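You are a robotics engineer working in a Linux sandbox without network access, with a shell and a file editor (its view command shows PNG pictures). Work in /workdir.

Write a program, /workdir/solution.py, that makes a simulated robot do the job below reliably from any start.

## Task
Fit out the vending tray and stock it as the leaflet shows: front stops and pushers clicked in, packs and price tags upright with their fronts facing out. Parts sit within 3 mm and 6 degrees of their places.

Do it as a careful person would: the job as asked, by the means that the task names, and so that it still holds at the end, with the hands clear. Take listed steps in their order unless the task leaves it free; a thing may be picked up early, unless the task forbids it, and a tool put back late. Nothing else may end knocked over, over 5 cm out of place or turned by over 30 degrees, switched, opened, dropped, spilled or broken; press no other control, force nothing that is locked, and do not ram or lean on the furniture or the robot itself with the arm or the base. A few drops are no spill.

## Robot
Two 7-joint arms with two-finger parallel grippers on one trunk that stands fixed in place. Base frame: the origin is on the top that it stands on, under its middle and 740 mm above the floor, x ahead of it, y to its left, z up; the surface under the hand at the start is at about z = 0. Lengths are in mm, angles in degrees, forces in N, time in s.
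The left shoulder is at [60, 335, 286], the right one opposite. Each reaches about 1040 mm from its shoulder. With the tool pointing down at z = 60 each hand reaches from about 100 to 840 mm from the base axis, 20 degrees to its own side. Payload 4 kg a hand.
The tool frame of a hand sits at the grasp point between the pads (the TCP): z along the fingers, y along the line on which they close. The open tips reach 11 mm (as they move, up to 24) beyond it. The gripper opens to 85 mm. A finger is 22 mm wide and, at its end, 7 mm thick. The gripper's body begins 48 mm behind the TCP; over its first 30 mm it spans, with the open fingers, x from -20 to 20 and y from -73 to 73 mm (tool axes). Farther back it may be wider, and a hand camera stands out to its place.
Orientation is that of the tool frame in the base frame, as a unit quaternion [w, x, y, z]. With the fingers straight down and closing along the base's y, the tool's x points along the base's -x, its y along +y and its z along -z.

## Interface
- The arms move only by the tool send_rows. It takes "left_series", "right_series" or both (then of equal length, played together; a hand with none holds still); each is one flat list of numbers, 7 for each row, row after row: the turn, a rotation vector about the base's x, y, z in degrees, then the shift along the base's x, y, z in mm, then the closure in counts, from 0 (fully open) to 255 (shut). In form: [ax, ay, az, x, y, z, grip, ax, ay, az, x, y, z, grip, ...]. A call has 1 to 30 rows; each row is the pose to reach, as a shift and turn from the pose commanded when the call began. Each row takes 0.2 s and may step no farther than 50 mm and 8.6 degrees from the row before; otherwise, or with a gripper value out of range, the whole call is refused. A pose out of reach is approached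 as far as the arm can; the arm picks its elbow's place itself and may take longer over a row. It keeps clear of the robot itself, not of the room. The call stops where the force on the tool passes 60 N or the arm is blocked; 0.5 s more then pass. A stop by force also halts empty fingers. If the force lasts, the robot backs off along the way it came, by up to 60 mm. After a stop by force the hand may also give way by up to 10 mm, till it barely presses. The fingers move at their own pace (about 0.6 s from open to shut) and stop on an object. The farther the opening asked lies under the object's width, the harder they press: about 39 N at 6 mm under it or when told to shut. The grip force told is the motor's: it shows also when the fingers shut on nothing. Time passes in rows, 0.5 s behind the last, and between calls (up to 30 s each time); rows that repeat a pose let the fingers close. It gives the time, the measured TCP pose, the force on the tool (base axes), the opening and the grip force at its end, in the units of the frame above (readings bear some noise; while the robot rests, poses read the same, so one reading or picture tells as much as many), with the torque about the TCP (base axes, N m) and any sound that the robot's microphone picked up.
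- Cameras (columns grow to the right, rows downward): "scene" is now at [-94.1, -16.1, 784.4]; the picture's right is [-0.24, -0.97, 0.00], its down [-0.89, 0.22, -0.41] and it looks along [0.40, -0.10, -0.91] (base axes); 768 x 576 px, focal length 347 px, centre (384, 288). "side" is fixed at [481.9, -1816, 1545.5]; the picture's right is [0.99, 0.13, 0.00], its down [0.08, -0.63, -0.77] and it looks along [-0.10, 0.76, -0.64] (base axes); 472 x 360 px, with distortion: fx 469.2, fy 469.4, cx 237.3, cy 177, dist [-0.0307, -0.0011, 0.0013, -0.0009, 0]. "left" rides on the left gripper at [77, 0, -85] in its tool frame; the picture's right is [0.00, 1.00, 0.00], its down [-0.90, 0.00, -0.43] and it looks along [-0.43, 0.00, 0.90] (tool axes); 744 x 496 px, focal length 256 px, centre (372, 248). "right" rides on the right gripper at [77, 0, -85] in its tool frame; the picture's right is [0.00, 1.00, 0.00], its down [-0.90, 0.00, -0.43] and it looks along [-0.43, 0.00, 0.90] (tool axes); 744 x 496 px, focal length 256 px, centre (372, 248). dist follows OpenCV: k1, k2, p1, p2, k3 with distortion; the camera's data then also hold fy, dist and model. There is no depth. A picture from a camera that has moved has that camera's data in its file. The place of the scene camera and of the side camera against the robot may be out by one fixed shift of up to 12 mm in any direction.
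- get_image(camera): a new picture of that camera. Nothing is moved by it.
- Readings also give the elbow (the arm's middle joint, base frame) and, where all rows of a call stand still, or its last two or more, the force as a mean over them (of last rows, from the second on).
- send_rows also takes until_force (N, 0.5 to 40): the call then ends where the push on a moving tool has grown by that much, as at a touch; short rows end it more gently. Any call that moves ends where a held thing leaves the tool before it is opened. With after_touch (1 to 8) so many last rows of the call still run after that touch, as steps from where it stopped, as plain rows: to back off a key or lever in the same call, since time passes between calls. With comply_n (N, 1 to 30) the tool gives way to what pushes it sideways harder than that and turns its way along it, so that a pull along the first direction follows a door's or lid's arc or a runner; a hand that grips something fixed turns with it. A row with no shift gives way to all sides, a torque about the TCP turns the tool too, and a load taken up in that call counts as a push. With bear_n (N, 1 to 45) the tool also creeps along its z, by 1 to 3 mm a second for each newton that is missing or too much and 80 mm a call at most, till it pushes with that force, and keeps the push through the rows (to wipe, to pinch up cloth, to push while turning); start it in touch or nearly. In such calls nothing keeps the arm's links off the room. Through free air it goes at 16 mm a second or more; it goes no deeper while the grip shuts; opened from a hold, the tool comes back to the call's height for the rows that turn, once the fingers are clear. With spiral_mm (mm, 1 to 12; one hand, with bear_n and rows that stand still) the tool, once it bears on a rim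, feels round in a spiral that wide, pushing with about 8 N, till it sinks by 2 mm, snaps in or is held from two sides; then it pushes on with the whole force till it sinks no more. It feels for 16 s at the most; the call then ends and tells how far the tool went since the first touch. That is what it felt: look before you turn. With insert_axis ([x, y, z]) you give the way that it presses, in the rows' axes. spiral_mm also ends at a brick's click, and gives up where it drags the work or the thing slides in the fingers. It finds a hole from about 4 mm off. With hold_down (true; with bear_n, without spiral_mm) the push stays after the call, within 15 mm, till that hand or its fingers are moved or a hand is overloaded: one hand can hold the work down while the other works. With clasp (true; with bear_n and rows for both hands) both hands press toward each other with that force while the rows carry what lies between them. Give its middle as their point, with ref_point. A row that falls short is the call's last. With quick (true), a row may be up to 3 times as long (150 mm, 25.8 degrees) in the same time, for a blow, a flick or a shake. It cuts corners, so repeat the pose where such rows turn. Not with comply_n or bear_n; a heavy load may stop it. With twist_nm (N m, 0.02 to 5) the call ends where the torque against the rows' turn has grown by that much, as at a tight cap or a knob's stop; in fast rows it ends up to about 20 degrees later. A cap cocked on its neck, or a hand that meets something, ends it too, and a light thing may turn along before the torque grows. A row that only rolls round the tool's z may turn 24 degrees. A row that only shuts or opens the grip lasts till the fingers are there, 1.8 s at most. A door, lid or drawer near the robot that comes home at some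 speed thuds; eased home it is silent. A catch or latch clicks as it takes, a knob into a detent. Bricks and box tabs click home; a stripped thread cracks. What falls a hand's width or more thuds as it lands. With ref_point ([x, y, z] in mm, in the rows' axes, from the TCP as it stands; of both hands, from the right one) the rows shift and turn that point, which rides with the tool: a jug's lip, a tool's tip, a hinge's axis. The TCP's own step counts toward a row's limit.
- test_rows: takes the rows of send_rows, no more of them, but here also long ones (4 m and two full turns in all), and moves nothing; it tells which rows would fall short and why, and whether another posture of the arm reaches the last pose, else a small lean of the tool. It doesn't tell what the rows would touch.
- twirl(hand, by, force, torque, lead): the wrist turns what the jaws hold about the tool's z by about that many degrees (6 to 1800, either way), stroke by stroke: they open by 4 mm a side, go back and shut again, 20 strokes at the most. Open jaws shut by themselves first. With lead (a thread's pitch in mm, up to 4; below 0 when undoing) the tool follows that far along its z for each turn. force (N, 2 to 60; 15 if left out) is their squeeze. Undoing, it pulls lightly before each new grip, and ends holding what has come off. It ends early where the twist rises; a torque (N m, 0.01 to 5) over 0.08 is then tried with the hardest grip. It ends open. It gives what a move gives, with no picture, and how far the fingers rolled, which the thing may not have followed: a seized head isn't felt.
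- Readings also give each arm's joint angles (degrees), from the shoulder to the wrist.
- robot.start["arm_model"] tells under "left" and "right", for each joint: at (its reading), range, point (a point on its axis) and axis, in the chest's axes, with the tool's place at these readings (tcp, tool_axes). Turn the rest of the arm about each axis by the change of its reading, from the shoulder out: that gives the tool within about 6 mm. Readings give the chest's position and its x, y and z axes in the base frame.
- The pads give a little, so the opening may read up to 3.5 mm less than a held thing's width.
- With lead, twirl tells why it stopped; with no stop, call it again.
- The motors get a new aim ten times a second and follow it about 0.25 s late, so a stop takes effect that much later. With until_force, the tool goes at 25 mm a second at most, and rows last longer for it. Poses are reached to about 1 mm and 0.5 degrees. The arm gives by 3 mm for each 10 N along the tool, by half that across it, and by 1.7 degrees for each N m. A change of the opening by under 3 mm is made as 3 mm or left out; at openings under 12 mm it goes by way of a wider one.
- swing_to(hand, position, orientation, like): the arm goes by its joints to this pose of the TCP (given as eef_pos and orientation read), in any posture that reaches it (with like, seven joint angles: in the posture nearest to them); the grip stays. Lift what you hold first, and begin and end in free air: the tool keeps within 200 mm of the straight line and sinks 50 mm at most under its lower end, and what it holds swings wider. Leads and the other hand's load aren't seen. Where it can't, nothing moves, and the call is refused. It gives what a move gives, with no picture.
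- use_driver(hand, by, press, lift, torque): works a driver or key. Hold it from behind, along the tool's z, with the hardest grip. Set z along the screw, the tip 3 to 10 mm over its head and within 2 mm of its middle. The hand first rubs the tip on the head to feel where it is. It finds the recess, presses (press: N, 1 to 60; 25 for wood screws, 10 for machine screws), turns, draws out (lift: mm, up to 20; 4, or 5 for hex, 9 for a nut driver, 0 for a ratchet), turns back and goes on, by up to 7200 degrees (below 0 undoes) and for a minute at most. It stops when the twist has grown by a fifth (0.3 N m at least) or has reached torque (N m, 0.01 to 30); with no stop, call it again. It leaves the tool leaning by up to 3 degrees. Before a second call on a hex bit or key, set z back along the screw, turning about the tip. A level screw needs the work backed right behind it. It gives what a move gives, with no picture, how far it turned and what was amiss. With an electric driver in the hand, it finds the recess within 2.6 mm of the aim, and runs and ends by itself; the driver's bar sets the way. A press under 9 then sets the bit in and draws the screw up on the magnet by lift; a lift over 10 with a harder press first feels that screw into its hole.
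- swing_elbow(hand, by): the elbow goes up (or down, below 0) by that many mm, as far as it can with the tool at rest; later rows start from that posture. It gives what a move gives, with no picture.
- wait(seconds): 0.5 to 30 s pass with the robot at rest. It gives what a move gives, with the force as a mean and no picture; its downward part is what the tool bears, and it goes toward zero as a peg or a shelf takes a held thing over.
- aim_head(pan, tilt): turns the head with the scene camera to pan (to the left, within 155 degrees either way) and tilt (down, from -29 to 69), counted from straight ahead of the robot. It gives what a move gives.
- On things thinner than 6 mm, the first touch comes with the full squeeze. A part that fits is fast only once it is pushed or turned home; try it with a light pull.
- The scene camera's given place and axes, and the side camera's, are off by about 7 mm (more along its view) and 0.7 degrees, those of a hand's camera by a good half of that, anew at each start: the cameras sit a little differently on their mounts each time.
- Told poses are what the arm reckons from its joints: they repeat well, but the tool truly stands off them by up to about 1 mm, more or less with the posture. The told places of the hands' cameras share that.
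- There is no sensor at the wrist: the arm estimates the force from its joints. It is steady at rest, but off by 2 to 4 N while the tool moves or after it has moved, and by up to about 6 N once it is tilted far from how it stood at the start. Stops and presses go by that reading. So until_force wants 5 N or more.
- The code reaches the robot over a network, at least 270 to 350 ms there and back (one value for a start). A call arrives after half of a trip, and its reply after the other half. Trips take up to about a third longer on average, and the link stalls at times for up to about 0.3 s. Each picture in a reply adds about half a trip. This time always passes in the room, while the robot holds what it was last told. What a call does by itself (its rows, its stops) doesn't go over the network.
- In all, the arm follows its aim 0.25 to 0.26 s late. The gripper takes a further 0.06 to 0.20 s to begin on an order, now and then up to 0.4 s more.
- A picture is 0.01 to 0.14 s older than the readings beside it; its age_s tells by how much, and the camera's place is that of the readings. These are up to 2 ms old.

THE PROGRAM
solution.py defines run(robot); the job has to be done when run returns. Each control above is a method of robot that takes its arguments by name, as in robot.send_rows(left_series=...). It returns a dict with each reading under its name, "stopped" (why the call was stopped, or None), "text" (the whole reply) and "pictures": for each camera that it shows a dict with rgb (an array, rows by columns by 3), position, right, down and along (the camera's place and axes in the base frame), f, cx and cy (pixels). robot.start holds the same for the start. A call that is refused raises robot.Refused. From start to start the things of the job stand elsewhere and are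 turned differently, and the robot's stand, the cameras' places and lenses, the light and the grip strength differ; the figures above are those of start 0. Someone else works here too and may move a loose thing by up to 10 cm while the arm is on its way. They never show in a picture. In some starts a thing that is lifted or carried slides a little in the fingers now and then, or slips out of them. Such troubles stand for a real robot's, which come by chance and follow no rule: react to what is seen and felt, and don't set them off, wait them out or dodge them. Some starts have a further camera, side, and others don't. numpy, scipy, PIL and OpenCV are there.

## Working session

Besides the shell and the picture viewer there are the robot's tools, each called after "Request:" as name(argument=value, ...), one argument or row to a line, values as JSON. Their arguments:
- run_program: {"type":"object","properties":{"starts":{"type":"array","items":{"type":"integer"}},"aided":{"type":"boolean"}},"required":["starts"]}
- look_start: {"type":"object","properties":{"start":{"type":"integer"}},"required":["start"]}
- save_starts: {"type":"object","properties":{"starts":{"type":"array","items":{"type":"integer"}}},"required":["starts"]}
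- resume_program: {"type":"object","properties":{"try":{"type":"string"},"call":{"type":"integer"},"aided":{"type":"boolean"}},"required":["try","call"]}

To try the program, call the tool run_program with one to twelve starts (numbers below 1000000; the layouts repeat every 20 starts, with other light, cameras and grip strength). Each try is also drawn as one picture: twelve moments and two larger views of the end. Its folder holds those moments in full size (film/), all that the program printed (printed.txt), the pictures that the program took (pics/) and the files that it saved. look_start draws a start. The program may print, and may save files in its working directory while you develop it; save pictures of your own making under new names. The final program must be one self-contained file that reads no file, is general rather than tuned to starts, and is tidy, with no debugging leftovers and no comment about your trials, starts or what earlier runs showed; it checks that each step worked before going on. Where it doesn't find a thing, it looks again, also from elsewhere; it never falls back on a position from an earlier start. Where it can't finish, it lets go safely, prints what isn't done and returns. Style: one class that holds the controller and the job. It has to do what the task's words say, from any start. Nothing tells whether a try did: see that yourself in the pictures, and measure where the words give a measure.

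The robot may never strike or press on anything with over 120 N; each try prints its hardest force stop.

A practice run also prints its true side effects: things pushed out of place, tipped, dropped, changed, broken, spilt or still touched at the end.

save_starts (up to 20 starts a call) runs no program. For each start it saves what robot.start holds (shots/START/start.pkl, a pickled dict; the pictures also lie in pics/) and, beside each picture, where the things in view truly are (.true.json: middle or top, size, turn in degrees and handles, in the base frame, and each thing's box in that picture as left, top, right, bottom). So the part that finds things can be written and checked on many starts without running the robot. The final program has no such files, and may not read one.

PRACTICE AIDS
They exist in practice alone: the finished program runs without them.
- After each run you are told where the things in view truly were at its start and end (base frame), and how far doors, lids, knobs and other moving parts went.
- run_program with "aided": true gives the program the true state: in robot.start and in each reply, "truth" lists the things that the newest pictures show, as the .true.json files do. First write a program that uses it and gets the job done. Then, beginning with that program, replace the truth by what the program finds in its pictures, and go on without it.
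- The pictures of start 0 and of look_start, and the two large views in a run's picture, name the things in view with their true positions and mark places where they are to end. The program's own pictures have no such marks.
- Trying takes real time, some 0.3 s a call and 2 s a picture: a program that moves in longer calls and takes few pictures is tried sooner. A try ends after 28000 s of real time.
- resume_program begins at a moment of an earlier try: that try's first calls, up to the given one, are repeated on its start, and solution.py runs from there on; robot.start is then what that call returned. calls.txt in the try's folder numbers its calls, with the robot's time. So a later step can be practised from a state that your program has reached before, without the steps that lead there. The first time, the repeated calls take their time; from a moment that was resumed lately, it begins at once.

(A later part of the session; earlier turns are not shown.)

```bash
cd /workdir; cat src/a_geom.py src/b_shapes.py src/c_vision.py
```

```text
"""Fits out the vending tray and stocks it as the leaflet shows.

Lengths are in mm and angles in degrees; a pose is a 4 x 4 matrix. A part's frame has its origin in
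the middle of its underside, x along the lanes (its front faces -x) and z up. The tray's frame lies
on the table under the middle of the three stripes.
"""
import contextlib
import itertools
from types import SimpleNamespace as Record

import cv2
import numpy as np
from scipy.ndimage import percentile_filter
from scipy.optimize import least_squares
from scipy.spatial import ConvexHull
from scipy.spatial.transform import Rotation

SIDE = {"left": 1, "right": -1}
OTHER = {"left": "right", "right": "left"}
X, Y, Z = np.eye(3)


# ---------------------------------------------------------------- poses

def turn(axis, degrees):
    """Pose (or stack of poses) that turns about the x, y or z axis."""
    angle = np.radians(np.asarray(degrees, float))
    i, j = {"x": (1, 2), "y": (2, 0), "z": (0, 1)}[axis]
    pose = np.tile(np.eye(4), angle.shape + (1, 1))
    pose[..., i, i] = pose[..., j, j] = np.cos(angle)
    pose[..., j, i] = np.sin(angle)
    pose[..., i, j] = -np.sin(angle)
    return pose


def shift(x=0.0, y=0.0, z=0.0):
    pose = np.eye(4)
    pose[:3, 3] = x, y, z
    return pose


def small_move(move):
    """Pose from a shift and a rotation vector."""
    pose = shift(*move[:3])
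    pose[:3, :3] = cv2.Rodrigues(np.radians(np.asarray(move[3:6], float)))[0]
    return pose


def inverse(pose):
    return np.linalg.inv(pose)


def apply(pose, points):
    return np.asarray(points, float) @ pose[:3, :3].T + pose[:3, 3]


def unit(vectors):
    return vectors / (np.linalg.norm(vectors, axis=-1, keepdims=True) + 1e-12)


def wrap(degrees):
    return (degrees + 180.0) % 360.0 - 180.0


def turn_between(a, b):
    """Rotation vector, about the base's axes, that takes pose a to pose b."""
    return Rotation.from_matrix(b[:3, :3] @ a[:3, :3].T).as_rotvec(degrees=True)


def apart(a, b):
    """Distance and angle between two poses."""
    return np.linalg.norm(a[:3, 3] - b[:3, 3]), np.linalg.norm(turn_between(a, b))


def akin(poses, pose, distance, angle):
    """Which of the poses lie within this distance, seen from above, and this angle of a pose."""
    return ((np.linalg.norm((poses - pose)[:, :2, 3], axis=1) < distance)
            & (np.sum(poses[:, :3, :3] * pose[:3, :3], (1, 2)) > 1 + 2 * np.cos(np.radians(angle))))


def between(a, b, share):
    pose = small_move(np.r_[0, 0, 0, share * turn_between(a, b)]) @ a
    pose[:3, 3] = a[:3, 3] + share * (b[:3, 3] - a[:3, 3])
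    return pose


def raised(pose, height):
    return shift(z=height) @ pose


def pointing_down(x, y, z, yaw=0.0):
    """Tool pose with the fingers straight down; at yaw 0 the hand camera looks forward."""
    return shift(x, y, z) @ turn("z", yaw) @ turn("y", 180)


# ---------------------------------------------------------------- arm

UPPER_ARM, FOREARM, HAND_LENGTH = 421.0, 314.5, 309.5
SWIVELS = np.array([10.0, -5.0, 25.0, -20.0, 40.0, 55.0])


def euler_zyz(pose):
    return (np.degrees(np.arctan2(pose[..., 1, 2], pose[..., 0, 2])),
            np.degrees(np.arccos(np.clip(pose[..., 2, 2], -1, 1))),
            np.degrees(np.arctan2(pose[..., 2, 1], -pose[..., 2, 0])))


def arm_postures(shoulder, side, tool, swivel):
    """Joint angles, elbow and wrist for tool poses; swivel leans the elbow outward from upright."""
    wrist = tool[..., :3, 3] - HAND_LENGTH * tool[..., :3, 2]
    line = wrist - shoulder
    span = np.linalg.norm(line, axis=-1)
    at_shoulder, at_wrist = (
        np.degrees(np.arccos(np.clip((a * a + span ** 2 - b * b) / (2 * a * span), -1, 1)))
        for a, b in ((UPPER_ARM, FOREARM), (FOREARM, UPPER_ARM)))
    plane = (turn("z", np.degrees(np.arctan2(line[..., 1], line[..., 0])))
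             @ turn("y", -np.degrees(np.arcsin(line[..., 2] / span))) @ turn("x", -side * swivel))
    upper = plane @ turn("y", 90 - at_shoulder)
    j1, j2, j3 = euler_zyz(upper)
    back = np.where(np.abs(j3) > 90, 180.0, 0.0)
    j1, j2, j3 = wrap(j1 + back), np.where(back > 0, -j2, j2), wrap(j3 + back)
    j5, j6, j7 = euler_zyz(np.swapaxes(plane @ turn("y", 90 + at_wrist), -1, -2) @ tool)
    joints = np.stack(np.broadcast_arrays(
        -side * j1, j2, side * j3, at_shoulder + at_wrist, side * j5, j6, side * wrap(j7 + 180)), -1)
    elbow = shoulder + UPPER_ARM * upper[..., :3, 2]
    return joints, elbow, np.broadcast_to(wrist, elbow.shape)


def strain(joints, swivel):
    """How awkward postures are; infinite where a joint is at or near its end."""
    room = np.stack([170 - np.abs(joints[..., 0]), 115 - np.abs(joints[..., 1]),
                     2 * (141 - joints[..., 3]), joints[..., 3] - 20, 160 - np.abs(joints[..., 4]),
                     2 * (111 - joints[..., 5]), 2 * (joints[..., 5] - 12),
                     168 - np.abs(joints[..., 6])], -1)
    cost = ((swivel - 10) / 45) ** 2 + np.sum(np.clip(1 - room / 25, 0, 1) ** 2, -1)
    return np.where(room.min(-1) > 0, cost, np.inf)


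# ---------------------------------------------------------------- shapes

CORNERS = np.array(list(itertools.product((-1.0, 1.0), repeat=3)))
CIRCLE = turn("z", np.arange(0, 360, 36))[:, :3, 0]
NO_BOXES = np.zeros((0, 4, 4))


def block(x, y, z, pose=np.eye(4)):
    """A box from three (low, high) spans, as its middle pose with the half sizes in the last row."""
    spans = np.array([x, y, z], float)
    box = pose @ shift(*spans.mean(1))
    box[3, :3] = np.abs(spans[:, 1] - spans[:, 0]) / 2
    return box


def placed(pose, boxes):
    """Boxes moved by a pose; a stack of poses gives a stack of sets."""
    pose = np.asarray(pose)[..., None, :, :]
    moved = np.broadcast_to(boxes, np.broadcast_shapes(pose.shape, boxes.shape)).copy()
    moved[..., :3, :] = pose[..., :3, :3] @ boxes[..., :3, :]
    moved[..., :3, 3] += pose[..., :3, 3]
    return moved


def grown(boxes, margin):
    boxes = boxes.copy()
    boxes[..., 3, :3] += margin
    return boxes


def corners(boxes):
    local = CORNERS * boxes[..., None, 3, :3]
    return local @ np.swapaxes(boxes[..., :3, :3], -1, -2) + boxes[..., None, :3, 3]


def box_distance(points, boxes):
    """Distance of each point to each box; negative inside."""
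    local = np.einsum("...mi,mij->...mj", points[..., None, :] - boxes[:, :3, 3], boxes[:, :3, :3])
    out = np.abs(local) - boxes[:, 3, :3]
    return np.linalg.norm(np.maximum(out, 0), axis=-1) + np.minimum(out.max(-1), 0)


def clearance(moving, fixed, enough=30.0):
    """Least gap, by separating axes, from each of a stack of box sets to a fixed set of boxes."""
    sets = moving.reshape(-1, *moving.shape[-3:])
    gaps = np.full(len(sets), enough)
    rough = box_distance(sets[..., :3, 3], fixed) - np.linalg.norm(sets[..., 3, :3], axis=-1)[..., None]
    which, i, j = np.nonzero(rough < enough)
    if len(which):
        a, b = sets[which, i], fixed[j]
        axes_a, axes_b = np.swapaxes(a[:, :3, :3], 1, 2), np.swapaxes(b[:, :3, :3], 1, 2)
        across = np.cross(axes_a[:, :, None], axes_b[:, None]).reshape(-1, 9, 3)
        axes = np.concatenate([axes_a, axes_b, unit(across)], 1)
        gap = (np.abs(axes @ (a[:, :3, 3:] - b[:, :3, 3:]))
               - np.abs(axes @ a[:, :3, :3]) @ a[:, 3, :3, None]
               - np.abs(axes @ b[:, :3, :3]) @ b[:, 3, :3, None])[..., 0]
        gap[np.linalg.norm(axes, axis=-1) < 0.5] = -np.inf
        np.minimum.at(gaps, which, gap.max(1))
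    return gaps.reshape(moving.shape[:-3])


def box_hits(origin, rays, boxes):
    """Distance along each ray to the first box that it meets."""
    middles = boxes[:, :3, 3] - origin
    miss = np.sum(middles ** 2, 1) - np.maximum(rays @ middles.T, 0) ** 2
    depth = np.full(len(rays), np.inf)
    for box in boxes[np.any(miss < np.sum(boxes[:, 3, :3] ** 2, 1), 0)]:
        start, way = (origin - box[:3, 3]) @ box[:3, :3], box[:3, :3].T @ rays.T + 1e-12
        a, b = (-box[3, :3] - start)[:, None] / way, (box[3, :3] - start)[:, None] / way
        near, far = np.minimum(a, b).max(0), np.maximum(a, b).min(0)
        depth = np.where((near < far) & (near > 0), np.minimum(near, depth), depth)
    return depth


def solid(points):
    """Convex piece: its planes, and its faces as rings of corners."""
    points = np.asarray(points, float)
    planes = np.unique(ConvexHull(points).equations.round(6) + 0.0, axis=0)
    faces = []
    for plane in planes:
        face = points[np.abs(points @ plane[:3] + plane[3]) < 1e-3]
        spokes = face - face.mean(0)
        faces.append(face[np.argsort(np.arctan2(np.cross(spokes[0], spokes) @ plane[:3],
                                                spokes @ spokes[0]))])
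    return Record(points=points, planes=planes, faces=faces)


def prism(outline, half_width):
    return solid([(x, y, z) for x, z in outline for y in (-half_width, half_width)])


def slab(x, half_width, z):
    return prism([(x[0], z[0]), (x[1], z[0]), (x[1], z[1]), (x[0], z[1])], half_width)


def inside(pieces, points):
    return np.any([np.all(points @ p.planes[:, :3].T + p.planes[:, 3] < 0, -1) for p in pieces], 0)


def piece_hits(origin, rays, pieces):
    """Distance along each ray to the first piece that it meets, and the normal of the face met."""
    depth, normal = np.full(len(rays), np.inf), np.zeros((len(rays), 3))
    for piece in pieces:
        slope = piece.planes[:, :3] @ rays.T + 1e-12
        reach = -(piece.planes[:, :3] @ origin + piece.planes[:, 3])[:, None] / slope
        entries = np.where(slope < 0, reach, -np.inf)
        near = entries.max(0)
        first = (near < np.where(slope > 0, reach, np.inf).min(0)) & (near < depth) & (near > 0)
        depth[first], normal[first] = near[first], piece.planes[entries[:, first].argmax(0), :3]
    return depth, normal


def edge_samples(pieces, spacing):
    """Points along the real edges of a union of convex pieces, with their directions."""
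    found = {}
    ring = np.radians(np.arange(11.0, 360.0, 22.5))[:, None]
    for face in (face for piece in pieces for face in piece.faces):
        for a, b in zip(face, np.roll(face, 1, 0)):
            count = max(3, int(np.linalg.norm(b - a) / spacing))
            along = unit(b - a)
            u = unit(np.cross(along, Z if abs(along[2]) < 0.9 else X))
            around = 0.2 * (np.cos(ring) * u + np.sin(ring) * np.cross(along, u))
            for point in a + (b - a) * ((np.arange(count) + 1.0) / (count + 1))[:, None]:
                if inside(pieces, point + around).sum() not in (8, 16):
                    found[tuple(point.round(1))] = np.r_[point, along]
    return np.array(list(found.values()))


def resting_poses(pieces):
    """The poses in which a shape rests on a level top, upright first."""
    points = np.vstack([piece.points for piece in pieces])
    centre = np.average([piece.points.mean(0) for piece in pieces], 0,
                        [ConvexHull(piece.points).volume for piece in pieces])
    hull, poses = solid(points[ConvexHull(points).vertices]), []
    for plane in sorted(hull.planes, key=lambda plane: plane[2]):
        height = -(centre @ plane[:3] + plane[3])
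        if np.all(hull.planes[:, :3] @ (centre + height * plane[:3]) + hull.planes[:, 3] < 1e-3):
            pose = np.eye(4)
            pose[:3, :3] = Rotation.align_vectors([-Z], [plane[:3]])[0].as_matrix()
            spread = apply(pose, points)
            low, high = spread.min(0), spread.max(0)
            poses.append(shift(*-(low + high)[:2] / 2, -low[2]) @ pose)
    return poses


def shape(name, pieces, holes=(), spacing=3.0, plate=False, rounding=0.0):
    """A kind of part. `alike` are the poses that leave its form unchanged; rounded edges show a little inside."""
    points = np.vstack([piece.points for piece in pieces])
    low, high = points.min(0), points.max(0)
    middle = (low + high) / 2
    shown = [solid(middle + (piece.points - middle) * (1 - 2 * rounding / (high - low))) for piece in pieces]
    edges = [edge_samples(shown, spacing)]
    for hole in holes:
        edges.append(np.c_[hole + 3 * CIRCLE, np.cross(Z, CIRCLE)])
    flips = [shift(*middle) @ flip @ shift(*-middle)
             for flip in (np.eye(4), turn("z", 180), turn("x", 180), turn("y", 180))]
    alike = [flip for flip in flips if np.linalg.norm(
        apply(flip, points)[:, None] - points, axis=-1).min(1).max() < 1e-3]
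    rests = []
    for pose in resting_poses(pieces):
        tall = apply(pose, points)[:, 2].max()
        known = any(np.allclose((pose @ flip)[2, :3], rest[2, :3], atol=1e-3)
                    for flip in alike for rest in rests)
        if not known and not (plate and rests and tall > 10):
            rests.append(pose)
    boxes = np.array([block(*np.c_[p.points.min(0), p.points.max(0)]) for p in pieces])
    return Record(name=name, pieces=shown, points=points, size=high - low, middle=middle,
                  edges=np.vstack(edges), holes=np.array(holes), alike=alike, rests=rests, boxes=boxes)


DIVIDER = shape("divider", [prism([(-81.5, 0), (81.5, 0), (81.5, 28), (69.5, 40), (-69.5, 40),
                                   (-81.5, 28)], 2)], spacing=4.0, plate=True)
STOP = shape("front stop", [slab((-7, 7), 25, (0, 6)), slab((4, 7), 25, (6, 30))],
             [(-1.5, y, z) for y in (-13, 13) for z in (0, 6)])
PUSHER = shape("pusher", [slab((-12.5, 12.5), 20, (0, 6)), slab((-12.5, -8.5), 20, (6, 50)),
                          prism([(-8.5, 6), (10.5, 6), (-8.5, 30)], 2)],
               [(4.5, y, z) for y in (-13, 13) for z in (0, 6)])
TAG = shape("price tag", [slab((-2, 2), 21, (0, 32))], plate=True)
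SMALL_PACK = shape("small pack", [slab((-12.5, 12.5), 25, (0, 74))], spacing=4.0, rounding=0.45)
LARGE_PACK = shape("large pack", [slab((-25, 25), 34, (0, 105))], spacing=5.0, rounding=0.45)
PACKS = SMALL_PACK, LARGE_PACK


def tip_reach(gap):
    """How far the finger tips reach beyond the TCP at this opening."""
    return np.interp(gap, (12, 25, 40, 50, 60, 70, 85), (24.1, 23.7, 22.6, 21.1, 19.1, 16.4, 11.0))


def limb(a, b, half):
    """Box between two points."""
    pose = shift(*a)
    pose[:3, :3] = Rotation.align_vectors([np.subtract(b, a)], [Z])[0].as_matrix()
    return block((-half, half), (-half, half), (0, np.linalg.norm(np.subtract(b, a))), pose)


def link(a, b, half_x, half_thick):
    """Box between two (y, z) points of the tool frame."""
    along = np.subtract(b, a)
    pose = shift(0, *a) @ turn("x", np.degrees(np.arctan2(along[1], along[0])))
    return block((-half_x, half_x), (-4, np.hypot(*along) + 4), (-half_thick, half_thick), pose)


def gripper_boxes(gap):
    """The hand in the tool frame: the two pads first, the camera and the wrist last."""
    y, z = gap / 2, tip_reach(gap)
    knuckle = np.interp(gap, (0, 50, 85), (56, 61, 62)), np.interp(gap, (0, 50, 85), (-64, -75, -87))
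    finger = np.array([block((-11, 11), (y, y + 7), (z - 38, z)),
                       block((-8, 8), (y + 7, y + 11), (z - 38, z - 6)),
                       block((-14, 14), (y + 1, y + 17), (z - 50, z - 30)),
                       block((-14, 14), (y + 10, y + 31), (z - 57, z - 42)),
                       link((y + 8, z - 45), (13, -77), 20, 6),
                       link((y + 26, z - 51), knuckle, 14, 6)])
    fingers = np.stack([finger, placed(turn("z", 180), finger)], 1).reshape(-1, 4, 4)
    return np.concatenate([fingers, [
        block((-20, 20), (-25, 25), (-80, -62)), block((-20, 20), (-66, 66), (-95, -72)),
        block((-38, 38), (-40, 40), (-145, -80)), block((38, 100), (-22, 22), (-125, -80)),
        block((-46, 85), (-47, 47), (-200, -142)), block((-48, 48), (-48, 48), (-360, -200))]])


# ---------------------------------------------------------------- the tray and what is fixed round it

PLATE = 12.0
LANES = {"purple": 70.0, "red": 0.0, "teal": -70.0}
TRAY_BOXES = np.array([
    block((-113, 84), (-154, 154), (0, 4)), block((-107, 79), (-138, 138), (0, PLATE)),
    block((-94, -80.3), (-138, 138), (0, 26)), block((64, 78), (-138, 138), (0, 26))]
    + [block((-105.4, -95.4), (y - 24, y + 24), (0, 26)) for y in LANES.values()]
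    + [block((x - 2.5, x + 2.5), (y + side - 2.5, y + side + 2.5), (0, 20))
       for x in (-73.2, 10.2) for y in LANES.values() for side in (-13, 13)])
RACK, HOLDER = shift(63.6, 260), shift(128.6)
BENCH_BOXES = np.array(
    [block((-58, 58), (-67, 67), (0, 4), RACK), block((-10.5, 10.5), (-114, 114), (0, 4), HOLDER)]
    + [block((x - 5, x + 5), (-67, 67), (0, 17), RACK) for x in (-53, 53)]
    + [block((-5.5, 5.5), (y - 24, y + 24), (0, 14), HOLDER) for y in (-75, 0, 75)])
LEAFLET_BOXES = np.array([block((-6, 8), (-215, 215), (0, 302), turn("y", 30)),
                          block((-8, 6), (-215, 215), (0, 302), shift(297) @ turn("y", -30))])

SHOULDERS = {hand: np.array([60.0, 335.0 * side, 286.0]) for hand, side in SIDE.items()}
TABLE = block((-400, 900), (-900, 900), (-200, 0))
BODY_BOXES = np.array(
    [block((-48, 48), (-48, 48), (0, 90)), block((-50, 72), (-28, 28), (70, 170)),
     limb((0, 0, 150), (-140, 0, 800), 25)]
    + [block((-46, 46), (-46, 46), (0, 330), shift(*shoulder[:2])) for shoulder in SHOULDERS.values()])

# What is printed on fronts, backs and sides: kind, middle from the top, half width and half height.
PACK_FRONTS = {
    "purple": [("text", 0.87, 0.9, 0.08), ("oval", 0.38, 0.6, 0.2), ("oval", 0.70, 0.93, 0.125)],
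    "teal": [("text", 0.32, 0.7, 0.04), ("text", 0.88, 0.9, 0.05), ("panel", 0.145, 0.9, 0.115),
             ("oval", 0.585, 0.62, 0.21)],
    "red": [("text", 0.89, 0.9, 0.06), ("oval", 0.39, 0.61, 0.2), ("panel", 0.705, 0.92, 0.105)]}
PACK_BACK = [("text", 0.13, 0.6, 0.05), ("text", 0.59, 0.7, 0.04), ("panel", 0.37, 0.8, 0.16),
             ("panel", 0.78, 0.6, 0.12)]
PACK_SIDES = [("panel", 0.375, 2, 0.125)]
TAG_FRONT = [("text", 0.12, 0.9, 0.12), ("panel", 0.42, 0.88, 0.2)]


# ---------------------------------------------------------------- pictures

HUES = {"orange": (19, 8, 0.40, 2), "red": (358, 9, 0.36, 2), "purple": (267, 20, 0.28, 2),
        "teal": (187, 11, 0.38, 2), "blue": (200, 25, 0.10, 0.47)}  # hue, width, saturation span


def ramp(value, low, high):
    return np.clip((value - low) / (high - low), 0, 1)


def camera_pose(picture):
    pose = shift(*picture["position"])
    axes = np.array([picture["right"], picture["down"], picture["along"]], float).T
    pose[:3, :3] = Rotation.from_matrix(axes).as_matrix()
    return pose


def make_view(picture):
    """A picture with its colour cast taken out, and its camera."""
    rgb = cv2.GaussianBlur(np.asarray(picture["rgb"], np.float32), (0, 0), 0.7) + 2
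    light = rgb.mean(2)
    usable = (light > 0.6 * np.percentile(light, 70)) & (rgb.max(2) < 252)
    tints = (rgb / light[..., None])[usable][::7]
    cast = np.median(tints, 0)
    cast = np.median(tints[np.abs(tints - cast).max(1) < 0.06], 0)
    gain = 1 / (cast * np.median(light[usable]))
    rgb = (rgb * gain).astype(np.float32)
    told = camera_pose(picture)
    return Record(rgb=rgb, light=rgb.mean(2), ceiling=257 * gain.mean(), told=told, camera=told, focal=float(picture["f"]),
                  centre=np.array([picture["cx"], picture["cy"]]) - 0.5, maps={},
                  blind=np.zeros(light.shape, bool), screens=np.zeros((0, 4, 4)))


def project(view, points):
    local = (np.asarray(points, float) - view.camera[:3, 3]) @ view.camera[:3, :3]
    return local[..., :2] / np.maximum(local[..., 2:], 1.0) * view.focal + view.centre


def back_project(view, pixels, height):
    """Where the rays of these pixels meet the level plane at this height."""
    pixels = np.asarray(pixels, float)
    rays = np.concatenate([(pixels - view.centre) / view.focal, np.ones(pixels.shape[:-1] + (1,))], -1)
    rays = rays @ view.camera[:3, :3].T
    return view.camera[:3, 3] + rays * (height - view.camera[2, 3]) / np.minimum(rays[..., 2:], -1e-3)


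def in_frame(view, pixels, margin=4):
    return np.all((pixels > margin) & (pixels < np.array(view.light.shape[::-1]) - 1 - margin), -1)


def read(image, pixels):
    """Values of an image at a table of (column, row) places."""
    if not pixels.size:
        return np.zeros(pixels.shape[:2] + image.shape[2:])
    return cv2.remap(image, pixels.astype(np.float32), None, cv2.INTER_LINEAR, borderMode=cv2.BORDER_REPLICATE)


def fill(image, outline, value=1):
    points = np.round(np.clip(outline, -2e4, 2e4) * 8).astype(np.int32)
    cv2.fillConvexPoly(image, cv2.convexHull(points), value, shift=3)


def box_mask(view, boxes):
    """The pixels that these boxes cover."""
    mask = np.zeros(view.light.shape, np.uint8)
    for points in corners(boxes):
        depth = (points - view.camera[:3, 3]) @ view.camera[:3, 2] - 15
        front, behind = depth > 0, depth <= 0
        if front.any():
            share = (depth[front, None] / (depth[front, None] - depth[behind]))[..., None]
            cuts = points[front, None] + share * (points[behind] - points[front, None])
            fill(mask, project(view, np.vstack([points[front], cuts.reshape(-1, 3)])))
    return mask > 0


def level_grid(centre, half, step, height):
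    """Points of a level square; rows run along x and columns along y."""
    line = np.arange(-int(half / step), int(half / step) + 1) * step
    x, y = np.meshgrid(centre[0] + line, centre[1] + line, indexing="ij")
    return np.stack([x, y, np.full_like(x, height)], -1)


def rectify(view, image, grid):
    pixels = project(view, grid).astype(np.float32)
    return cv2.remap(image, pixels[..., 0], pixels[..., 1], cv2.INTER_LINEAR)


def strongest_edge(strength, offsets, width):
    """Place and strength of the best edge in each profile, the near ones preferred."""
    peak = np.zeros_like(strength, bool)
    peak[:, 1:-1] = (strength[:, 1:-1] >= strength[:, :-2]) & (strength[:, 1:-1] > strength[:, 2:])
    worth = np.sqrt(np.maximum(strength, 0)) * peak * np.exp(-0.5 * (offsets / width) ** 2)
    k = np.clip(worth.argmax(1), 1, len(offsets) - 2)
    rows = np.arange(len(k))
    a, b, c = strength[rows, k - 1], strength[rows, k], strength[rows, k + 1]
    fine = np.clip(0.5 * (a - c) / np.minimum(a - 2 * b + c, -1e-9), -0.5, 0.5)
    return offsets[k] + fine * (offsets[1] - offsets[0]), b * peak[rows, k]


def image_normals(view, points, tangents):
    pixels = project(view, points)
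    along = unit(project(view, points + 0.5 * tangents) - pixels)
    return pixels, np.stack([-along[:, 1], along[:, 0]], -1), along


def profiles(image, pixels, normals, along, reach):
    """Image values across each edge point, smoothed along the edge."""
    offsets = np.arange(-reach - 1.0, reach + 1.01, 0.5)
    places = pixels[:, None] + offsets[:, None] * normals[:, None]
    return offsets, sum(read(image, places + k * along[:, None]) for k in (-1.2, 0, 1.2)) / 3


def unseen(view, points, pixels, normals, boxes, margin=2.0):
    """Which edge points lie out of the picture, or behind or just beside one of the boxes."""
    origin = view.camera[:3, 3]
    depth = np.linalg.norm(points - origin, axis=1)
    beside = normals @ view.camera[:3, :2].T * (margin * depth / view.focal)[:, None]
    hidden = ~in_frame(view, pixels)
    for side in (-1, 1):
        hidden |= box_hits(origin, unit(points + side * beside - origin), boxes) < depth - 2.5
    return hidden


# ---------------------------------------------------------------- finding the tray

def borders(x, y, z, counts):
    """Points round a dark level rectangle, each with the direction from dark to bright."""
    along_x, along_y = (np.linspace(*span, count + 2)[1:-1] for span, count in zip((x, y), counts))
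    return ([(u, y[k], z, 0, 2 * k - 1, 0) for k in (0, 1) for u in along_x]
            + [(x[k], v, z, 2 * k - 1, 0, 0) for k in (0, 1) for v in along_y])


STRIPES = np.array([row for y in LANES.values() for row in borders((-58, 58), (y - 3, y + 3), PLATE, (20, 4))])
FRAME = np.array(borders((-112.5, 83.5), (-154, 154), 3, (20, 30)))


def match_tray(view, centre, reach, yaws, step):
    """Best match of the tray's pattern of dark and bright round a place: (score, pose)."""
    grid = level_grid(centre, reach + 190, step, PLATE)
    light = rectify(view, np.minimum(view.light, 1.3) * ~view.blind, grid)
    seen = rectify(view, (~view.blind).astype(np.float32), grid)
    light += (1 - seen) * 0.8
    cells, best = level_grid((0, 0), 190, step, 0), (-1.0, None)
    for yaw in yaws:
        x, y = np.moveaxis(apply(turn("z", -yaw), cells), -1, 0)[:2]
        frame = (np.abs(x + 14) < 98) & (np.abs(y) < 154)
        plate = (np.abs(x + 8) < 72) & (np.abs(y) < 138)
        stripes = (np.abs(x) < 58) & (np.abs(np.abs(np.abs(y) - 35) - 35) < 3)
        pattern = (1.0 - (frame & ~plate) - 2.0 * stripes).astype(np.float32)
        score = cv2.matchTemplate(light, pattern, cv2.TM_CCOEFF_NORMED)
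        _, top, _, (column, row) = cv2.minMaxLoc(score)
        if top > best[0]:
            place = grid[row + len(cells) // 2, column + len(cells) // 2]
            best = top, shift(*place[:2]) @ turn("z", yaw)
    return best


def line_edges(view, lines, pose, reach, boxes):
    """Where this view shows these border points: the points, their pixels and image normals."""
    points, outward = apply(pose, lines[:, :3]), lines[:, 3:] @ pose[:3, :3].T
    pixels, normals, along = image_normals(view, points, np.cross(outward, Z))
    normals *= np.sign(np.sum((project(view, points + outward) - pixels) * normals, 1))[:, None]
    offsets, values = profiles(view.light, pixels, normals, along, reach)
    offset, strength = strongest_edge(np.gradient(values, axis=1), offsets, reach)
    good = (strength > 0.03) & ~unseen(view, points, pixels, normals, np.concatenate([view.screens, boxes]), 4.0)
    return lines[good, :3], (pixels + offset[:, None] * normals)[good], normals[good]


def misfit(view, pose, edges):
    points, pixels, normals = edges[:3]
    return np.sum((project(view, apply(pose, points)) - pixels) * normals, 1)


def fit_lines(view, lines, pose, spread, boxes=NO_BOXES, reaches=(4, 2)):
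    """A pose by the borders in one view, the borders seen, and how many of them fit."""
    move, edges = np.zeros(6), None
    for reach in reaches:
        edges = line_edges(view, lines, pose @ small_move(move), reach, boxes)
        move = least_squares(lambda m: np.r_[misfit(view, pose @ small_move(m), edges), m / spread],
                             move, loss="soft_l1", f_scale=0.5).x
    pose = pose @ small_move(move)
    return pose, edges, int(np.sum(np.abs(misfit(view, pose, edges)) < 0.7))


def calibrate(sightings, tray):
    """Solves for the tray's place and each camera's true place on its mount."""
    hands = sorted({view.hand for view, _ in sightings})

    def unpack(x):
        mounts = {hand: small_move(x[3 + 6 * k:9 + 6 * k]) for k, hand in enumerate(hands)}
        return tray @ shift(x[0], x[1]) @ turn("z", x[2]), mounts, x[3 + 6 * len(hands):].reshape(-1, 6)

    def errors(x):
        pose, mounts, slack = unpack(x)
        parts = [(slack / [0.4, 0.4, 0.4, 0.05, 0.05, 0.08]).ravel(),
                 x[3:3 + 6 * len(hands)] / np.tile([8, 8, 8, 1, 1, 1], len(hands))]
        for (view, edges), own in zip(sightings, slack):
            camera = view.told @ mounts[view.hand] @ small_move(own)
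            parts.append(misfit(Record(camera=camera, focal=view.focal, centre=view.centre), pose, edges))
        return np.concatenate(parts)

    x = least_squares(errors, np.zeros(3 + 6 * (len(hands) + len(sightings)))).x
    return unpack(least_squares(errors, x, loss="soft_l1").x)[:2]
```

```bash
cd /workdir; cat src/d_parts.py
```

```text
# ---------------------------------------------------------------- finding the parts

ON_TOP = np.array([20, 20, 0.3, 0.2, 0.2, 20])
LEANING = np.array([20, 20, 3, 8, 2, 20])
AT_SEAT = np.array([2, 2, 0.3, 0.5, 0.5, 2])
ASKEW = np.array([6, 6, 6, 12, 12, 8])
SURE, LIKELY = 0.66, 0.52


def colour_map(view, colour):
    """How much each pixel has this colour, from 0 to 1; white means brighter than what lies round."""
    if colour not in view.maps:
        hue, saturation, _ = np.moveaxis(cv2.cvtColor(view.rgb, cv2.COLOR_RGB2HSV), -1, 0)
        if colour == "white":
            coarse = np.where(view.blind | (saturation > 0.3), 0.9, np.maximum(view.light, 0.9))[::12, ::12]
            span = int(np.clip(5500 / view.camera[2, 3], 9, 33))
            level = cv2.GaussianBlur(percentile_filter(coarse, 60, span).astype(np.float32), (0, 0), 2)
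            level = cv2.resize(level, view.light.shape[::-1])
            step = np.clip(0.9 * (view.ceiling - level), 0.04, 0.32 * level)
            value = ramp((view.light - level) / step, 0.3, 1.0) * ramp(saturation, 0.32, 0.22)
        else:
            middle, width, least, most = HUES[colour]
            value = (ramp(np.abs(wrap(hue - middle)), 1.3 * width, 0.8 * width)
                     * ramp(saturation, least - 0.05, least + 0.05) * ramp(saturation, most + 0.05, most - 0.05)
                     * ramp(view.light, 0.08, 0.16))
        view.maps[colour] = value.astype(np.float32)
    return view.maps[colour]


def outlines(part, pose):
    """Convex corner sets that cover the part, and those that show its colour."""
    whole = [apply(pose, piece.points) for piece in part.shape.pieces]
    if part.colour != "white":
        return whole, whole
    return whole, [apply(pose, face) for piece in part.shape.pieces
                   for face, plane in zip(piece.faces, piece.planes) if plane[:3] @ pose[2, :3] > 0.8]


def painted(size, outlines_2d):
    image = np.zeros(size, np.uint8)
    for outline in outlines_2d:
        fill(image, outline)
    return image


def part_mask(view, part):
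    return painted(view.light.shape, [project(view, p) for p in outlines(part, part.pose)[0]])


def part_boxes(parts):
    return np.concatenate([NO_BOXES] + [placed(part.pose, part.shape.boxes) for part in parts])


def part_edges(view, part, pose, reach, boxes):
    """The part's edges that this view should show: points, pixels found, normals, and how clear."""
    local, pieces = part.shape.edges[:, :3], part.shape.pieces
    origin = apply(inverse(pose), view.camera[:3, 3])
    depth = np.linalg.norm(local - origin, axis=1)
    points, tangents = apply(pose, local), part.shape.edges[:, 3:] @ pose[:3, :3].T
    pixels, normals, along = image_normals(view, points, tangents)
    beside = normals @ view.camera[:3, :2].T @ pose[:3, :3] * (0.7 * depth / view.focal)[:, None]
    rays = unit(np.concatenate([local - beside, local + beside, local]) - origin)
    far, faces = (np.array(np.split(values, 3)) for values in piece_hits(origin, rays, pieces))
    ups = np.where(np.isfinite(far[:2]), faces[:2] @ pose[2, :3], -2.0)
    keep = far[2] > depth - 0.7
    if part.colour == "white":
        keep &= ups.max(0) > 0.6
    keep[keep] = ~unseen(view, points[keep], pixels[keep], normals[keep], np.concatenate([view.screens, boxes]))
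    normals = normals * np.where(ups[0] < ups[1], -1, 1)[:, None]
    broadside = np.linalg.norm(np.cross(tangents, unit(points - view.camera[:3, 3])), axis=1)[keep]
    pixels, normals, along, ups = pixels[keep], normals[keep], along[keep], ups[:, keep, None]
    offsets, rgb = profiles(view.rgb, pixels, normals, along, reach + 2)
    slope = np.gradient(np.sqrt(rgb), axis=1)
    light = slope.mean(2)
    if part.colour == "white":
        strength = np.where((ups.max(0) > 0.8) & (ups.min(0) < 0.6), -light, np.abs(light))
    else:
        share = profiles(colour_map(view, part.colour), pixels, normals, along, reach + 2)[1]
        inner, outer = np.roll(share, 3, 1), np.roll(share, -3, 1)
        tint = np.linalg.norm(slope - light[..., None], axis=2)
        crease = np.abs(np.gradient(np.sqrt(np.ptp(rgb, axis=2)), axis=1)) * ramp(np.minimum(inner, outer), 0, 0.5)
        strength = np.where(ups.min(0) < -1, np.hypot(light, 2 * tint) * ramp(inner - outer, 0, 0.4),
                            crease if part.prints else np.abs(light) * ramp(np.maximum(inner, outer), 0.2, 0.6))
    offset, strength = strongest_edge(strength[:, 4:-4], offsets[4:-4], reach)
    worth = broadside * np.where((ups.min(0)[:, 0] < -1) | (ups.max(0)[:, 0] > 0.8), 1.0, 0.5)
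    return local[keep], pixels + offset[:, None] * normals, normals, ramp(strength, 0.005, 0.016), worth


def fit_part(views, part, pose, spread, frame, boxes, reaches):
    """Fits the part's edges; spread says how far each of six moves may go, in the axes of frame.

    Each view may be a little off against the others. Gives the pose, the pose as each view has it,
    and the share of the edges that were met.
    """
    rest = inverse(frame) @ pose
    slack = [0.004 * np.linalg.norm(view.camera[:3, 3] - pose[:3, 3]) * (len(views) > 1) + 1e-3 for view in views]
    stiffness = 4 / np.r_[spread, np.repeat(slack, 2)] ** 2
    move = np.zeros(len(stiffness))

    def poses(m):
        common = frame @ small_move(m) @ rest
        return [shift(*view.camera[:3, :2] @ own) @ common for view, own in zip(views, m[6:].reshape(-1, 2))]

    def errors(m):
        return np.concatenate([misfit(*entry) for entry in zip(views, poses(m), found)])

    for reach in reaches:
        found = [part_edges(view, part, own, reach, boxes) for view, own in zip(views, poses(move))]
        clear, worth = (np.concatenate([edges[k] for edges in found]) for k in (3, 4))
        error = errors(move)
        slopes = np.stack([errors(move + step) - error for step in 0.01 * np.eye(len(move))], 1) / 0.01
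        for _ in range(4):
            weighed = slopes.T * clear * worth / (1 + (error / (0.3 * reach)) ** 2)
            step = np.linalg.solve(weighed @ slopes + np.diag(stiffness), weighed @ error + stiffness * move)
            move, error = move - step, error - slopes @ step
    met = np.sum(worth * clear * np.exp(-0.5 * (error / 0.8) ** 2)) / (worth.sum() + 4)
    return frame @ small_move(move) @ rest, poses(move), met


def heading(pose, shape):
    """Direction of the longest side that does not stand up."""
    axis = pose[:2, np.argmax(shape.size * np.linalg.norm(pose[:2, :3], axis=0))]
    return np.degrees(np.arctan2(axis[1], axis[0]))


def printed(part, points, normals):
    """For surface points of a part: 0 in its own colour, 1 on a printed panel, 0.5 on lettering."""
    found = np.zeros(len(points))
    across, down = np.abs(2 * points[:, 1] / part.shape.size[1]), 1 - points[:, 2] / part.shape.size[2]
    faces = normals[:, 0] < -0.9, normals[:, 0] > 0.9, np.abs(normals[:, 1]) > 0.9
    for face, panels in zip(faces, part.prints):
        for kind, middle, wide, high in panels:
            u, v = across / wide, np.abs(down - middle) / high
            found[face & ((np.hypot(u, v) if kind == "oval" else np.maximum(u, v)) < 1)] = 1 - 0.5 * (kind == "text")
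    return found


def support(view, part, pose, others, boxes):
    """How well the colour fills the part's outline and ends there, for each way round it may be."""
    nothing = Record(scores=np.zeros(len(part.shape.alike)), share=0.0, pixels=0)
    whole, lit = ([project(view, p) for p in sets] for sets in outlines(part, pose))
    low = np.floor(np.vstack(whole).min(0)).astype(int) - 7
    size = np.ceil(np.vstack(whole).max(0)).astype(int) + 8 - low
    if size.max() > 1200 or not lit:
        return nothing
    body, inner = (painted(size[::-1], [p - low for p in sets]) for sets in (whole, lit))
    rim = cv2.dilate(body, np.ones((11, 11), np.uint8)) > cv2.dilate(body, np.ones((3, 3), np.uint8))
    rows, columns = np.nonzero(rim | (inner > 0))
    some = np.linspace(0, len(rows) - 1, min(len(rows), 2500)).astype(int)
    pixels, within = np.c_[columns, rows][some] + low, inner[rows, columns][some] > 0
    seen = in_frame(view, pixels, 0)
    pixels[~seen] = 0
    origin = view.camera[:3, 3]
    rays = unit(np.c_[(pixels - view.centre) / view.focal, np.ones(len(pixels))] @ view.camera[:3, :3].T)
    start = apply(inverse(pose), origin)
    depth, normals = piece_hits(start, rays @ pose[:3, :3], part.shape.pieces)
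    met = np.isfinite(depth)
    depth[~met] = np.linalg.norm(start - part.shape.middle)
    seen &= box_hits(origin, rays, np.concatenate([grown(view.screens, 1), boxes])) > depth - 2
    for other in others:
        if np.linalg.norm(other.pose[:2, 3] - pose[:2, 3]) < 220:
            limit = np.where(within | (other.colour != part.colour), depth, np.inf)
            seen &= ~(piece_hits(apply(inverse(other.pose), origin), rays @ other.pose[:3, :3],
                                 other.shape.pieces)[0] < limit)
    values, own = colour_map(view, part.colour)[pixels[:, 1], pixels[:, 0]], seen & within & met
    if own.sum() < 12:
        return nothing
    spill = values[seen & ~within].sum() / max(1, (seen & ~within).sum())
    points = start + depth[own, None] * (rays[own] @ pose[:3, :3])
    prints = np.array([printed(part, apply(flip, points), normals[own] @ flip[:3, :3].T) for flip in part.shape.alike])
    scores = np.where(prints == 0.5, 0.75, np.abs(values[own] - prints)).mean(1)
    return Record(scores=scores - spill, share=own.sum() / (within & met).sum(),
                  pixels=own.sum() * len(rows) / len(some))


def hole_marks(view, part, pose, boxes):
    """For each hole that this view should show: from -1 where there is none to 1 where it is plain."""
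    eye, marks = view.camera[:3, 3], []
    origin = apply(inverse(pose), eye)
    for hole in part.shape.holes:
        ray, depth = unit(hole - origin)[None], np.linalg.norm(hole - origin)
        pixels = project(view, apply(pose, [hole, *hole + 4.5 * CIRCLE]))
        first = min(piece_hits(origin, ray, part.shape.pieces)[0][0], box_hits(eye, ray @ pose[:3, :3].T, boxes)[0])
        if abs(ray[0, 2]) > 0.4 and first > depth - 0.7 and in_frame(view, pixels).all():
            light = read(view.light, pixels[None])[0]
            marks.append(2 * ramp(abs(np.log(light[0] / np.median(light[1:]))), 0.0, 0.35) - 1)
    return marks


def resting(part, pose, boxes):
    """The nearest pose in which the part rests level on the table or on a low top."""
    middle = apply(pose, part.shape.middle)
    tops = boxes[:, 2, 3] + boxes[:, 3, 2]
    under = (tops < PLATE + 1) & (box_distance(middle * (1, 1, 0) + Z, boxes) < 0)
    ups = [(rest @ flip)[2, :3] for rest in part.shape.rests for flip in part.shape.alike]
    up = max(ups, key=lambda up: up @ pose[2, :3])
    lean = Rotation.align_vectors([Z], [pose[:3, :3] @ up])[0].as_rotvec(degrees=True)
    level = shift(*middle) @ small_move(np.r_[0, 0, 0, lean]) @ shift(*-middle) @ pose
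    return raised(level, tops[under].max(initial=0) - apply(level, part.shape.points)[:, 2].min())


def rate(views, part, pose, spread, others, boxes, reaches):
    """The part fitted from this pose on: its pose, merit, and lead over the other ways round."""
    frame = shift(*pose[:2, 3]) @ turn("z", heading(pose, part.shape))
    things = np.concatenate([boxes, part_boxes(others)])
    pose, own, edges = fit_part(views, part, pose, spread, frame, things, reaches)
    seen = [support(view, part, there, others, boxes) for view, there in zip(views, own)]
    marks = [mark for view, there in zip(views, own)
             for mark in hole_marks(view, part, there, np.concatenate([view.screens, things]))]
    weights = np.array([np.sqrt(one.pixels) * one.share for one in seen]) + 1e-9
    scores, share = np.average([one.scores for one in seen], 0, weights), max(one.share for one in seen)
    scores += [0.02 * ((pose @ flip)[2, 2] - abs(pose[2, 2])) for flip in part.shape.alike]
    merit = (scores.max() + edges) / 2 + 0.1 * sum(marks) / max(len(marks), 2)
    return Record(pose=pose @ part.shape.alike[np.argmax(scores)], share=share, merit=merit * ramp(share, -0.1, 0.25),
                  lead=np.diff(np.sort(np.r_[-1, scores]))[-1] * weights.sum())


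def best_views(views, part, pose, most=3):
    """The nearest of the views that have the place in sight."""
    points = apply(pose, (part.shape.points + part.shape.middle) / 2)

    def in_sight(view):
        lines = points - view.camera[:3, 3]
        free = box_hits(view.camera[:3, 3], unit(lines), view.screens) > np.linalg.norm(lines, axis=1)
        return np.mean(free & in_frame(view, project(view, points), 0)) > 0.4

    return sorted(filter(in_sight, views), key=lambda view: np.linalg.norm(view.camera[:3, 3] - pose[:3, 3]))[:most]


def judge(views, part, poses, others, boxes):
    """The best fit from any of these poses: level unless the pictures clearly show a lean."""
    views = best_views(views, part, poses[0]) or views[:1]

    def level(pose):
        return rate(views, part, resting(part, pose, boxes), ON_TOP, others, boxes, (6, 3, 1.5))

    trials = [level(pose) for pose in poses]
    first, best = trials[0], max(trials, key=lambda trial: trial.merit + 0.03 * (trial is trials[0]))
    if best.merit < 0.3:
        return best
    if part.shape is DIVIDER:
        best = max([best] + [level(best.pose @ shift(x)) for x in (-12, -6, 6, 12)], key=lambda trial: trial.merit)
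    starts = [best.pose]
    if first.merit > 0.3 and difference(part.shape, first.pose, best.pose)[1] > 15:
        starts.append(first.pose)
    leaning = [rate(views, part, pose, LEANING, others, boxes, (5, 4, 2.5, 1.5)) for pose in starts]
    for trial in leaning:
        trial.merit -= 0.07
    return max([best] + leaning, key=lambda trial: trial.merit)


def seat_fit(views, part, seat, others, boxes):
    """The fit of a part that should be in this seat: square in it unless the pictures clearly differ."""
    square = rate(views, part, seat, AT_SEAT, others, boxes, (4, 2.5, 1.5))
    askew = rate(views, part, seat, ASKEW, others, boxes, (9, 6, 3, 1.5))
    return askew if askew.merit > square.merit + 0.1 else square


def matches(view, part, image, seed, turns):
    """Resting poses whose outlines match the colour round a place on the table, with their scores."""
    shape, eye, found = part.shape, view.camera[:3, 3], []
    step = 1.5 if shape.size.max() < 60 else 2.0
    for rest in shape.rests:
        height = apply(rest, shape.middle)[2] * (2 if part.colour == "white" else 1)
        scale = (eye[2] - height) / eye[2]
        trials = shift(*eye[:2] + (seed - eye[:2]) * scale) @ turn("z", turns) @ rest
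        shadows = [[[(eye[:2] + (p[:, :2] - eye[:2]) * eye[2] / (eye[2] - p[:, 2:]) - seed)[:, ::-1] / step
                     for p in sets] for sets in outlines(part, pose)] for pose in trials]
        half = min(int(max(np.abs(np.vstack(whole)).max() for whole, _ in shadows)) + 5, 150)
        slack = int((0.2 * shape.size.max() + 8) / step)
        patch = rectify(view, image, level_grid(seed, (half + slack + 0.5) * step, step, 0))
        for pose, sets in zip(trials, shadows):
            body, inner = (painted((2 * half + 1,) * 2, [p + half for p in s]) for s in sets)
            rim = cv2.dilate(body, np.ones((7, 7), np.uint8)) - body
            pattern = (inner / (inner.sum() + 1) - 0.8 * rim / (rim.sum() + 1)).astype(np.float32)
            over_seed = np.pad(cv2.dilate(inner, np.ones((7, 7), np.uint8)), slack)[
                half:half + 2 * slack + 1, half:half + 2 * slack + 1][::-1, ::-1]
            _, score, _, (column, row) = cv2.minMaxLoc(cv2.matchTemplate(patch, pattern, cv2.TM_CCORR) * over_seed)
            found.append((score, shift(*(np.array([row, column]) - slack) * step * scale) @ pose))
    return found


def guesses(view, part, boxes):
    """Places where this view may show a part of this kind: (score, pose), best first."""
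    key = part.shape.name, part.colour
    if key in view.maps:
        return view.maps[key]
    image = colour_map(view, part.colour) * ~(view.blind | box_mask(view, boxes[boxes[:, 2, 3] > 60]))
    if part.prints:
        image = cv2.morphologyEx(image, cv2.MORPH_CLOSE, np.ones((9, 9), np.uint8))
    grid = level_grid(back_project(view, view.centre - (0, 100), 0), min(view.camera[2, 3] + 60, 750), 3.0, 0)
    flat = (rectify(view, image, grid) * on_table(grid)).astype(np.float32)
    long = part.shape.size.max() > 150
    mass = cv2.GaussianBlur(flat, (0, 0), 1.5 if long else 3.0) - cv2.GaussianBlur(flat, (0, 0), 15)
    slope = sum(k * s for k, s in zip((1, 1j), np.gradient(cv2.GaussianBlur(flat, (0, 0), 1.0)))) ** 2
    found = []
    for _ in range(40 if long else 8):
        _, most, _, (column, row) = cv2.minMaxLoc(mass)
        if most < 0.12:
            break
        turns, spent = np.arange(0.0, 180.0 if len(part.shape.alike) > 1 else 360.0, 12), ((12, 12), 0.0)
        if long:
            across = np.angle(slope[max(row - 9, 0):row + 10, max(column - 9, 0):column + 10].sum(), True) / 2
            turns, spent = across + np.array([87.5, 90, 92.5, 270]), ((18, 5), -float(across))
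        cv2.ellipse(mass, (column, row), *spent, 0, 360, 0, -1)
        found += sorted(matches(view, part, image, grid[row, column, :2], turns), key=lambda entry: -entry[0])[:30]
    kept = view.maps[key] = []
    for score, pose in sorted(found, key=lambda entry: -entry[0]):
        if score > 0.25 and not any(
                gap < 12 and angle < 30
                for gap, angle in (difference(part.shape, pose, other) for _, other in kept)):
            kept.append((score, pose))
    return kept


def difference(shape, a, b):
    """Distance and angle between two poses of a shape, whatever its symmetry."""
    cosine = max(np.sum(a[:3, :3] * (b @ flip)[:3, :3]) - 1 for flip in shape.alike) / 2
    return np.linalg.norm(apply(a - b, shape.middle)), np.degrees(np.arccos(np.clip(cosine, -1, 1)))


def sought(views, part, others, boxes, hints=(), tries=8):
    """Searches the views for a part of this kind that the other parts do not account for."""
    taken = np.concatenate([grown(part_boxes(others), 3), grown(boxes[boxes[:, 2, 3] > 60], 5)])
    twins = grown(part_boxes([other for other in others if other.colour == part.colour]), 4)
    left = [(9.0, apply(pose, part.shape.middle), pose) for pose in hints]
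    for view in views:
        for score, pose in guesses(view, part, boxes):
            middle = apply(pose, part.shape.middle)
            sight = middle + (0, 0, (middle[2] - 2) * (part.colour == "white")) - view.camera[:3, 3]
            if np.isinf(box_hits(view.camera[:3, 3], unit(sight[None]), twins)):
                left.append((score - np.linalg.norm(sight) / 2500, middle, pose))
    left = [(middle, pose) for _, middle, pose in sorted(left, key=lambda entry: -entry[0])
            if box_distance(middle, taken).min(initial=1) > 0]
    best, tries = Record(merit=0.0), tries + len(hints)
    while left and tries and best.merit < SURE:
        near = [np.linalg.norm(middle - left[0][0]) < 15 for middle, _ in left]
        poses = []
        for (_, pose), close in zip(left, near):
            if close and len(poses) < 6 and all(difference(part.shape, pose, p)[1] > 15 for p in poses):
                poses.append(pose)
        left, tries = [entry for entry, close in zip(left, near) if not close], tries - 1
        found = judge(views, part, poses, others, boxes)
        if found.merit > best.merit and clearance(placed(found.pose, grown(part.shape.boxes, -1.9)),
                                                  part_boxes(others)) > -1:
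            best = found
    return best


def on_table(points):
    return (np.abs(points[..., 0] - 225) < 425) & (np.abs(points[..., 1]) < 620)


def find_leaflet(view, bench):
    """Best match of the leaflet's three rows of three drawings: (score, pose of its foot)."""
    step, best = 4.0, (-1.0, None)
    u, w = np.meshgrid(np.arange(-300.0, 301.0, step), np.arange(0.0, 298.0, step))
    column, row = np.abs((u + 66.5) % 133 - 66.5), np.abs((w - 6.5) % 87 - 43.5)
    drawn = 0.6 * ((column < 45) & (row < 25) & (w < 265)) + 0.4 * ((column < 52) & (row < 33) & (w < 90) & (u < 66))
    pattern = cv2.GaussianBlur(np.where(np.abs(u) < 210, 1 - drawn, 0.65).astype(np.float32), (0, 0), 1.5)
    u, w = np.meshgrid(np.arange(-500.0, 501.0, step), w[:, 0])
    light = cv2.GaussianBlur(view.light, (0, 0), 1.2)
    for x, yaw in itertools.product(np.arange(130.0, 330.0, 6.0), np.arange(-20.0, 21.0, 2.0)):
        foot = bench @ shift(x) @ turn("z", yaw)
        plane = rectify(view, light, apply(foot @ turn("y", 30), np.stack([0 * u, u, w], -1)))
        _, score, _, (place, _) = cv2.minMaxLoc(cv2.matchTemplate(plane, pattern, cv2.TM_CCOEFF_NORMED))
        if score > best[0]:
            best = score, foot @ shift(y=u[0, place] + 300)
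    return best
```

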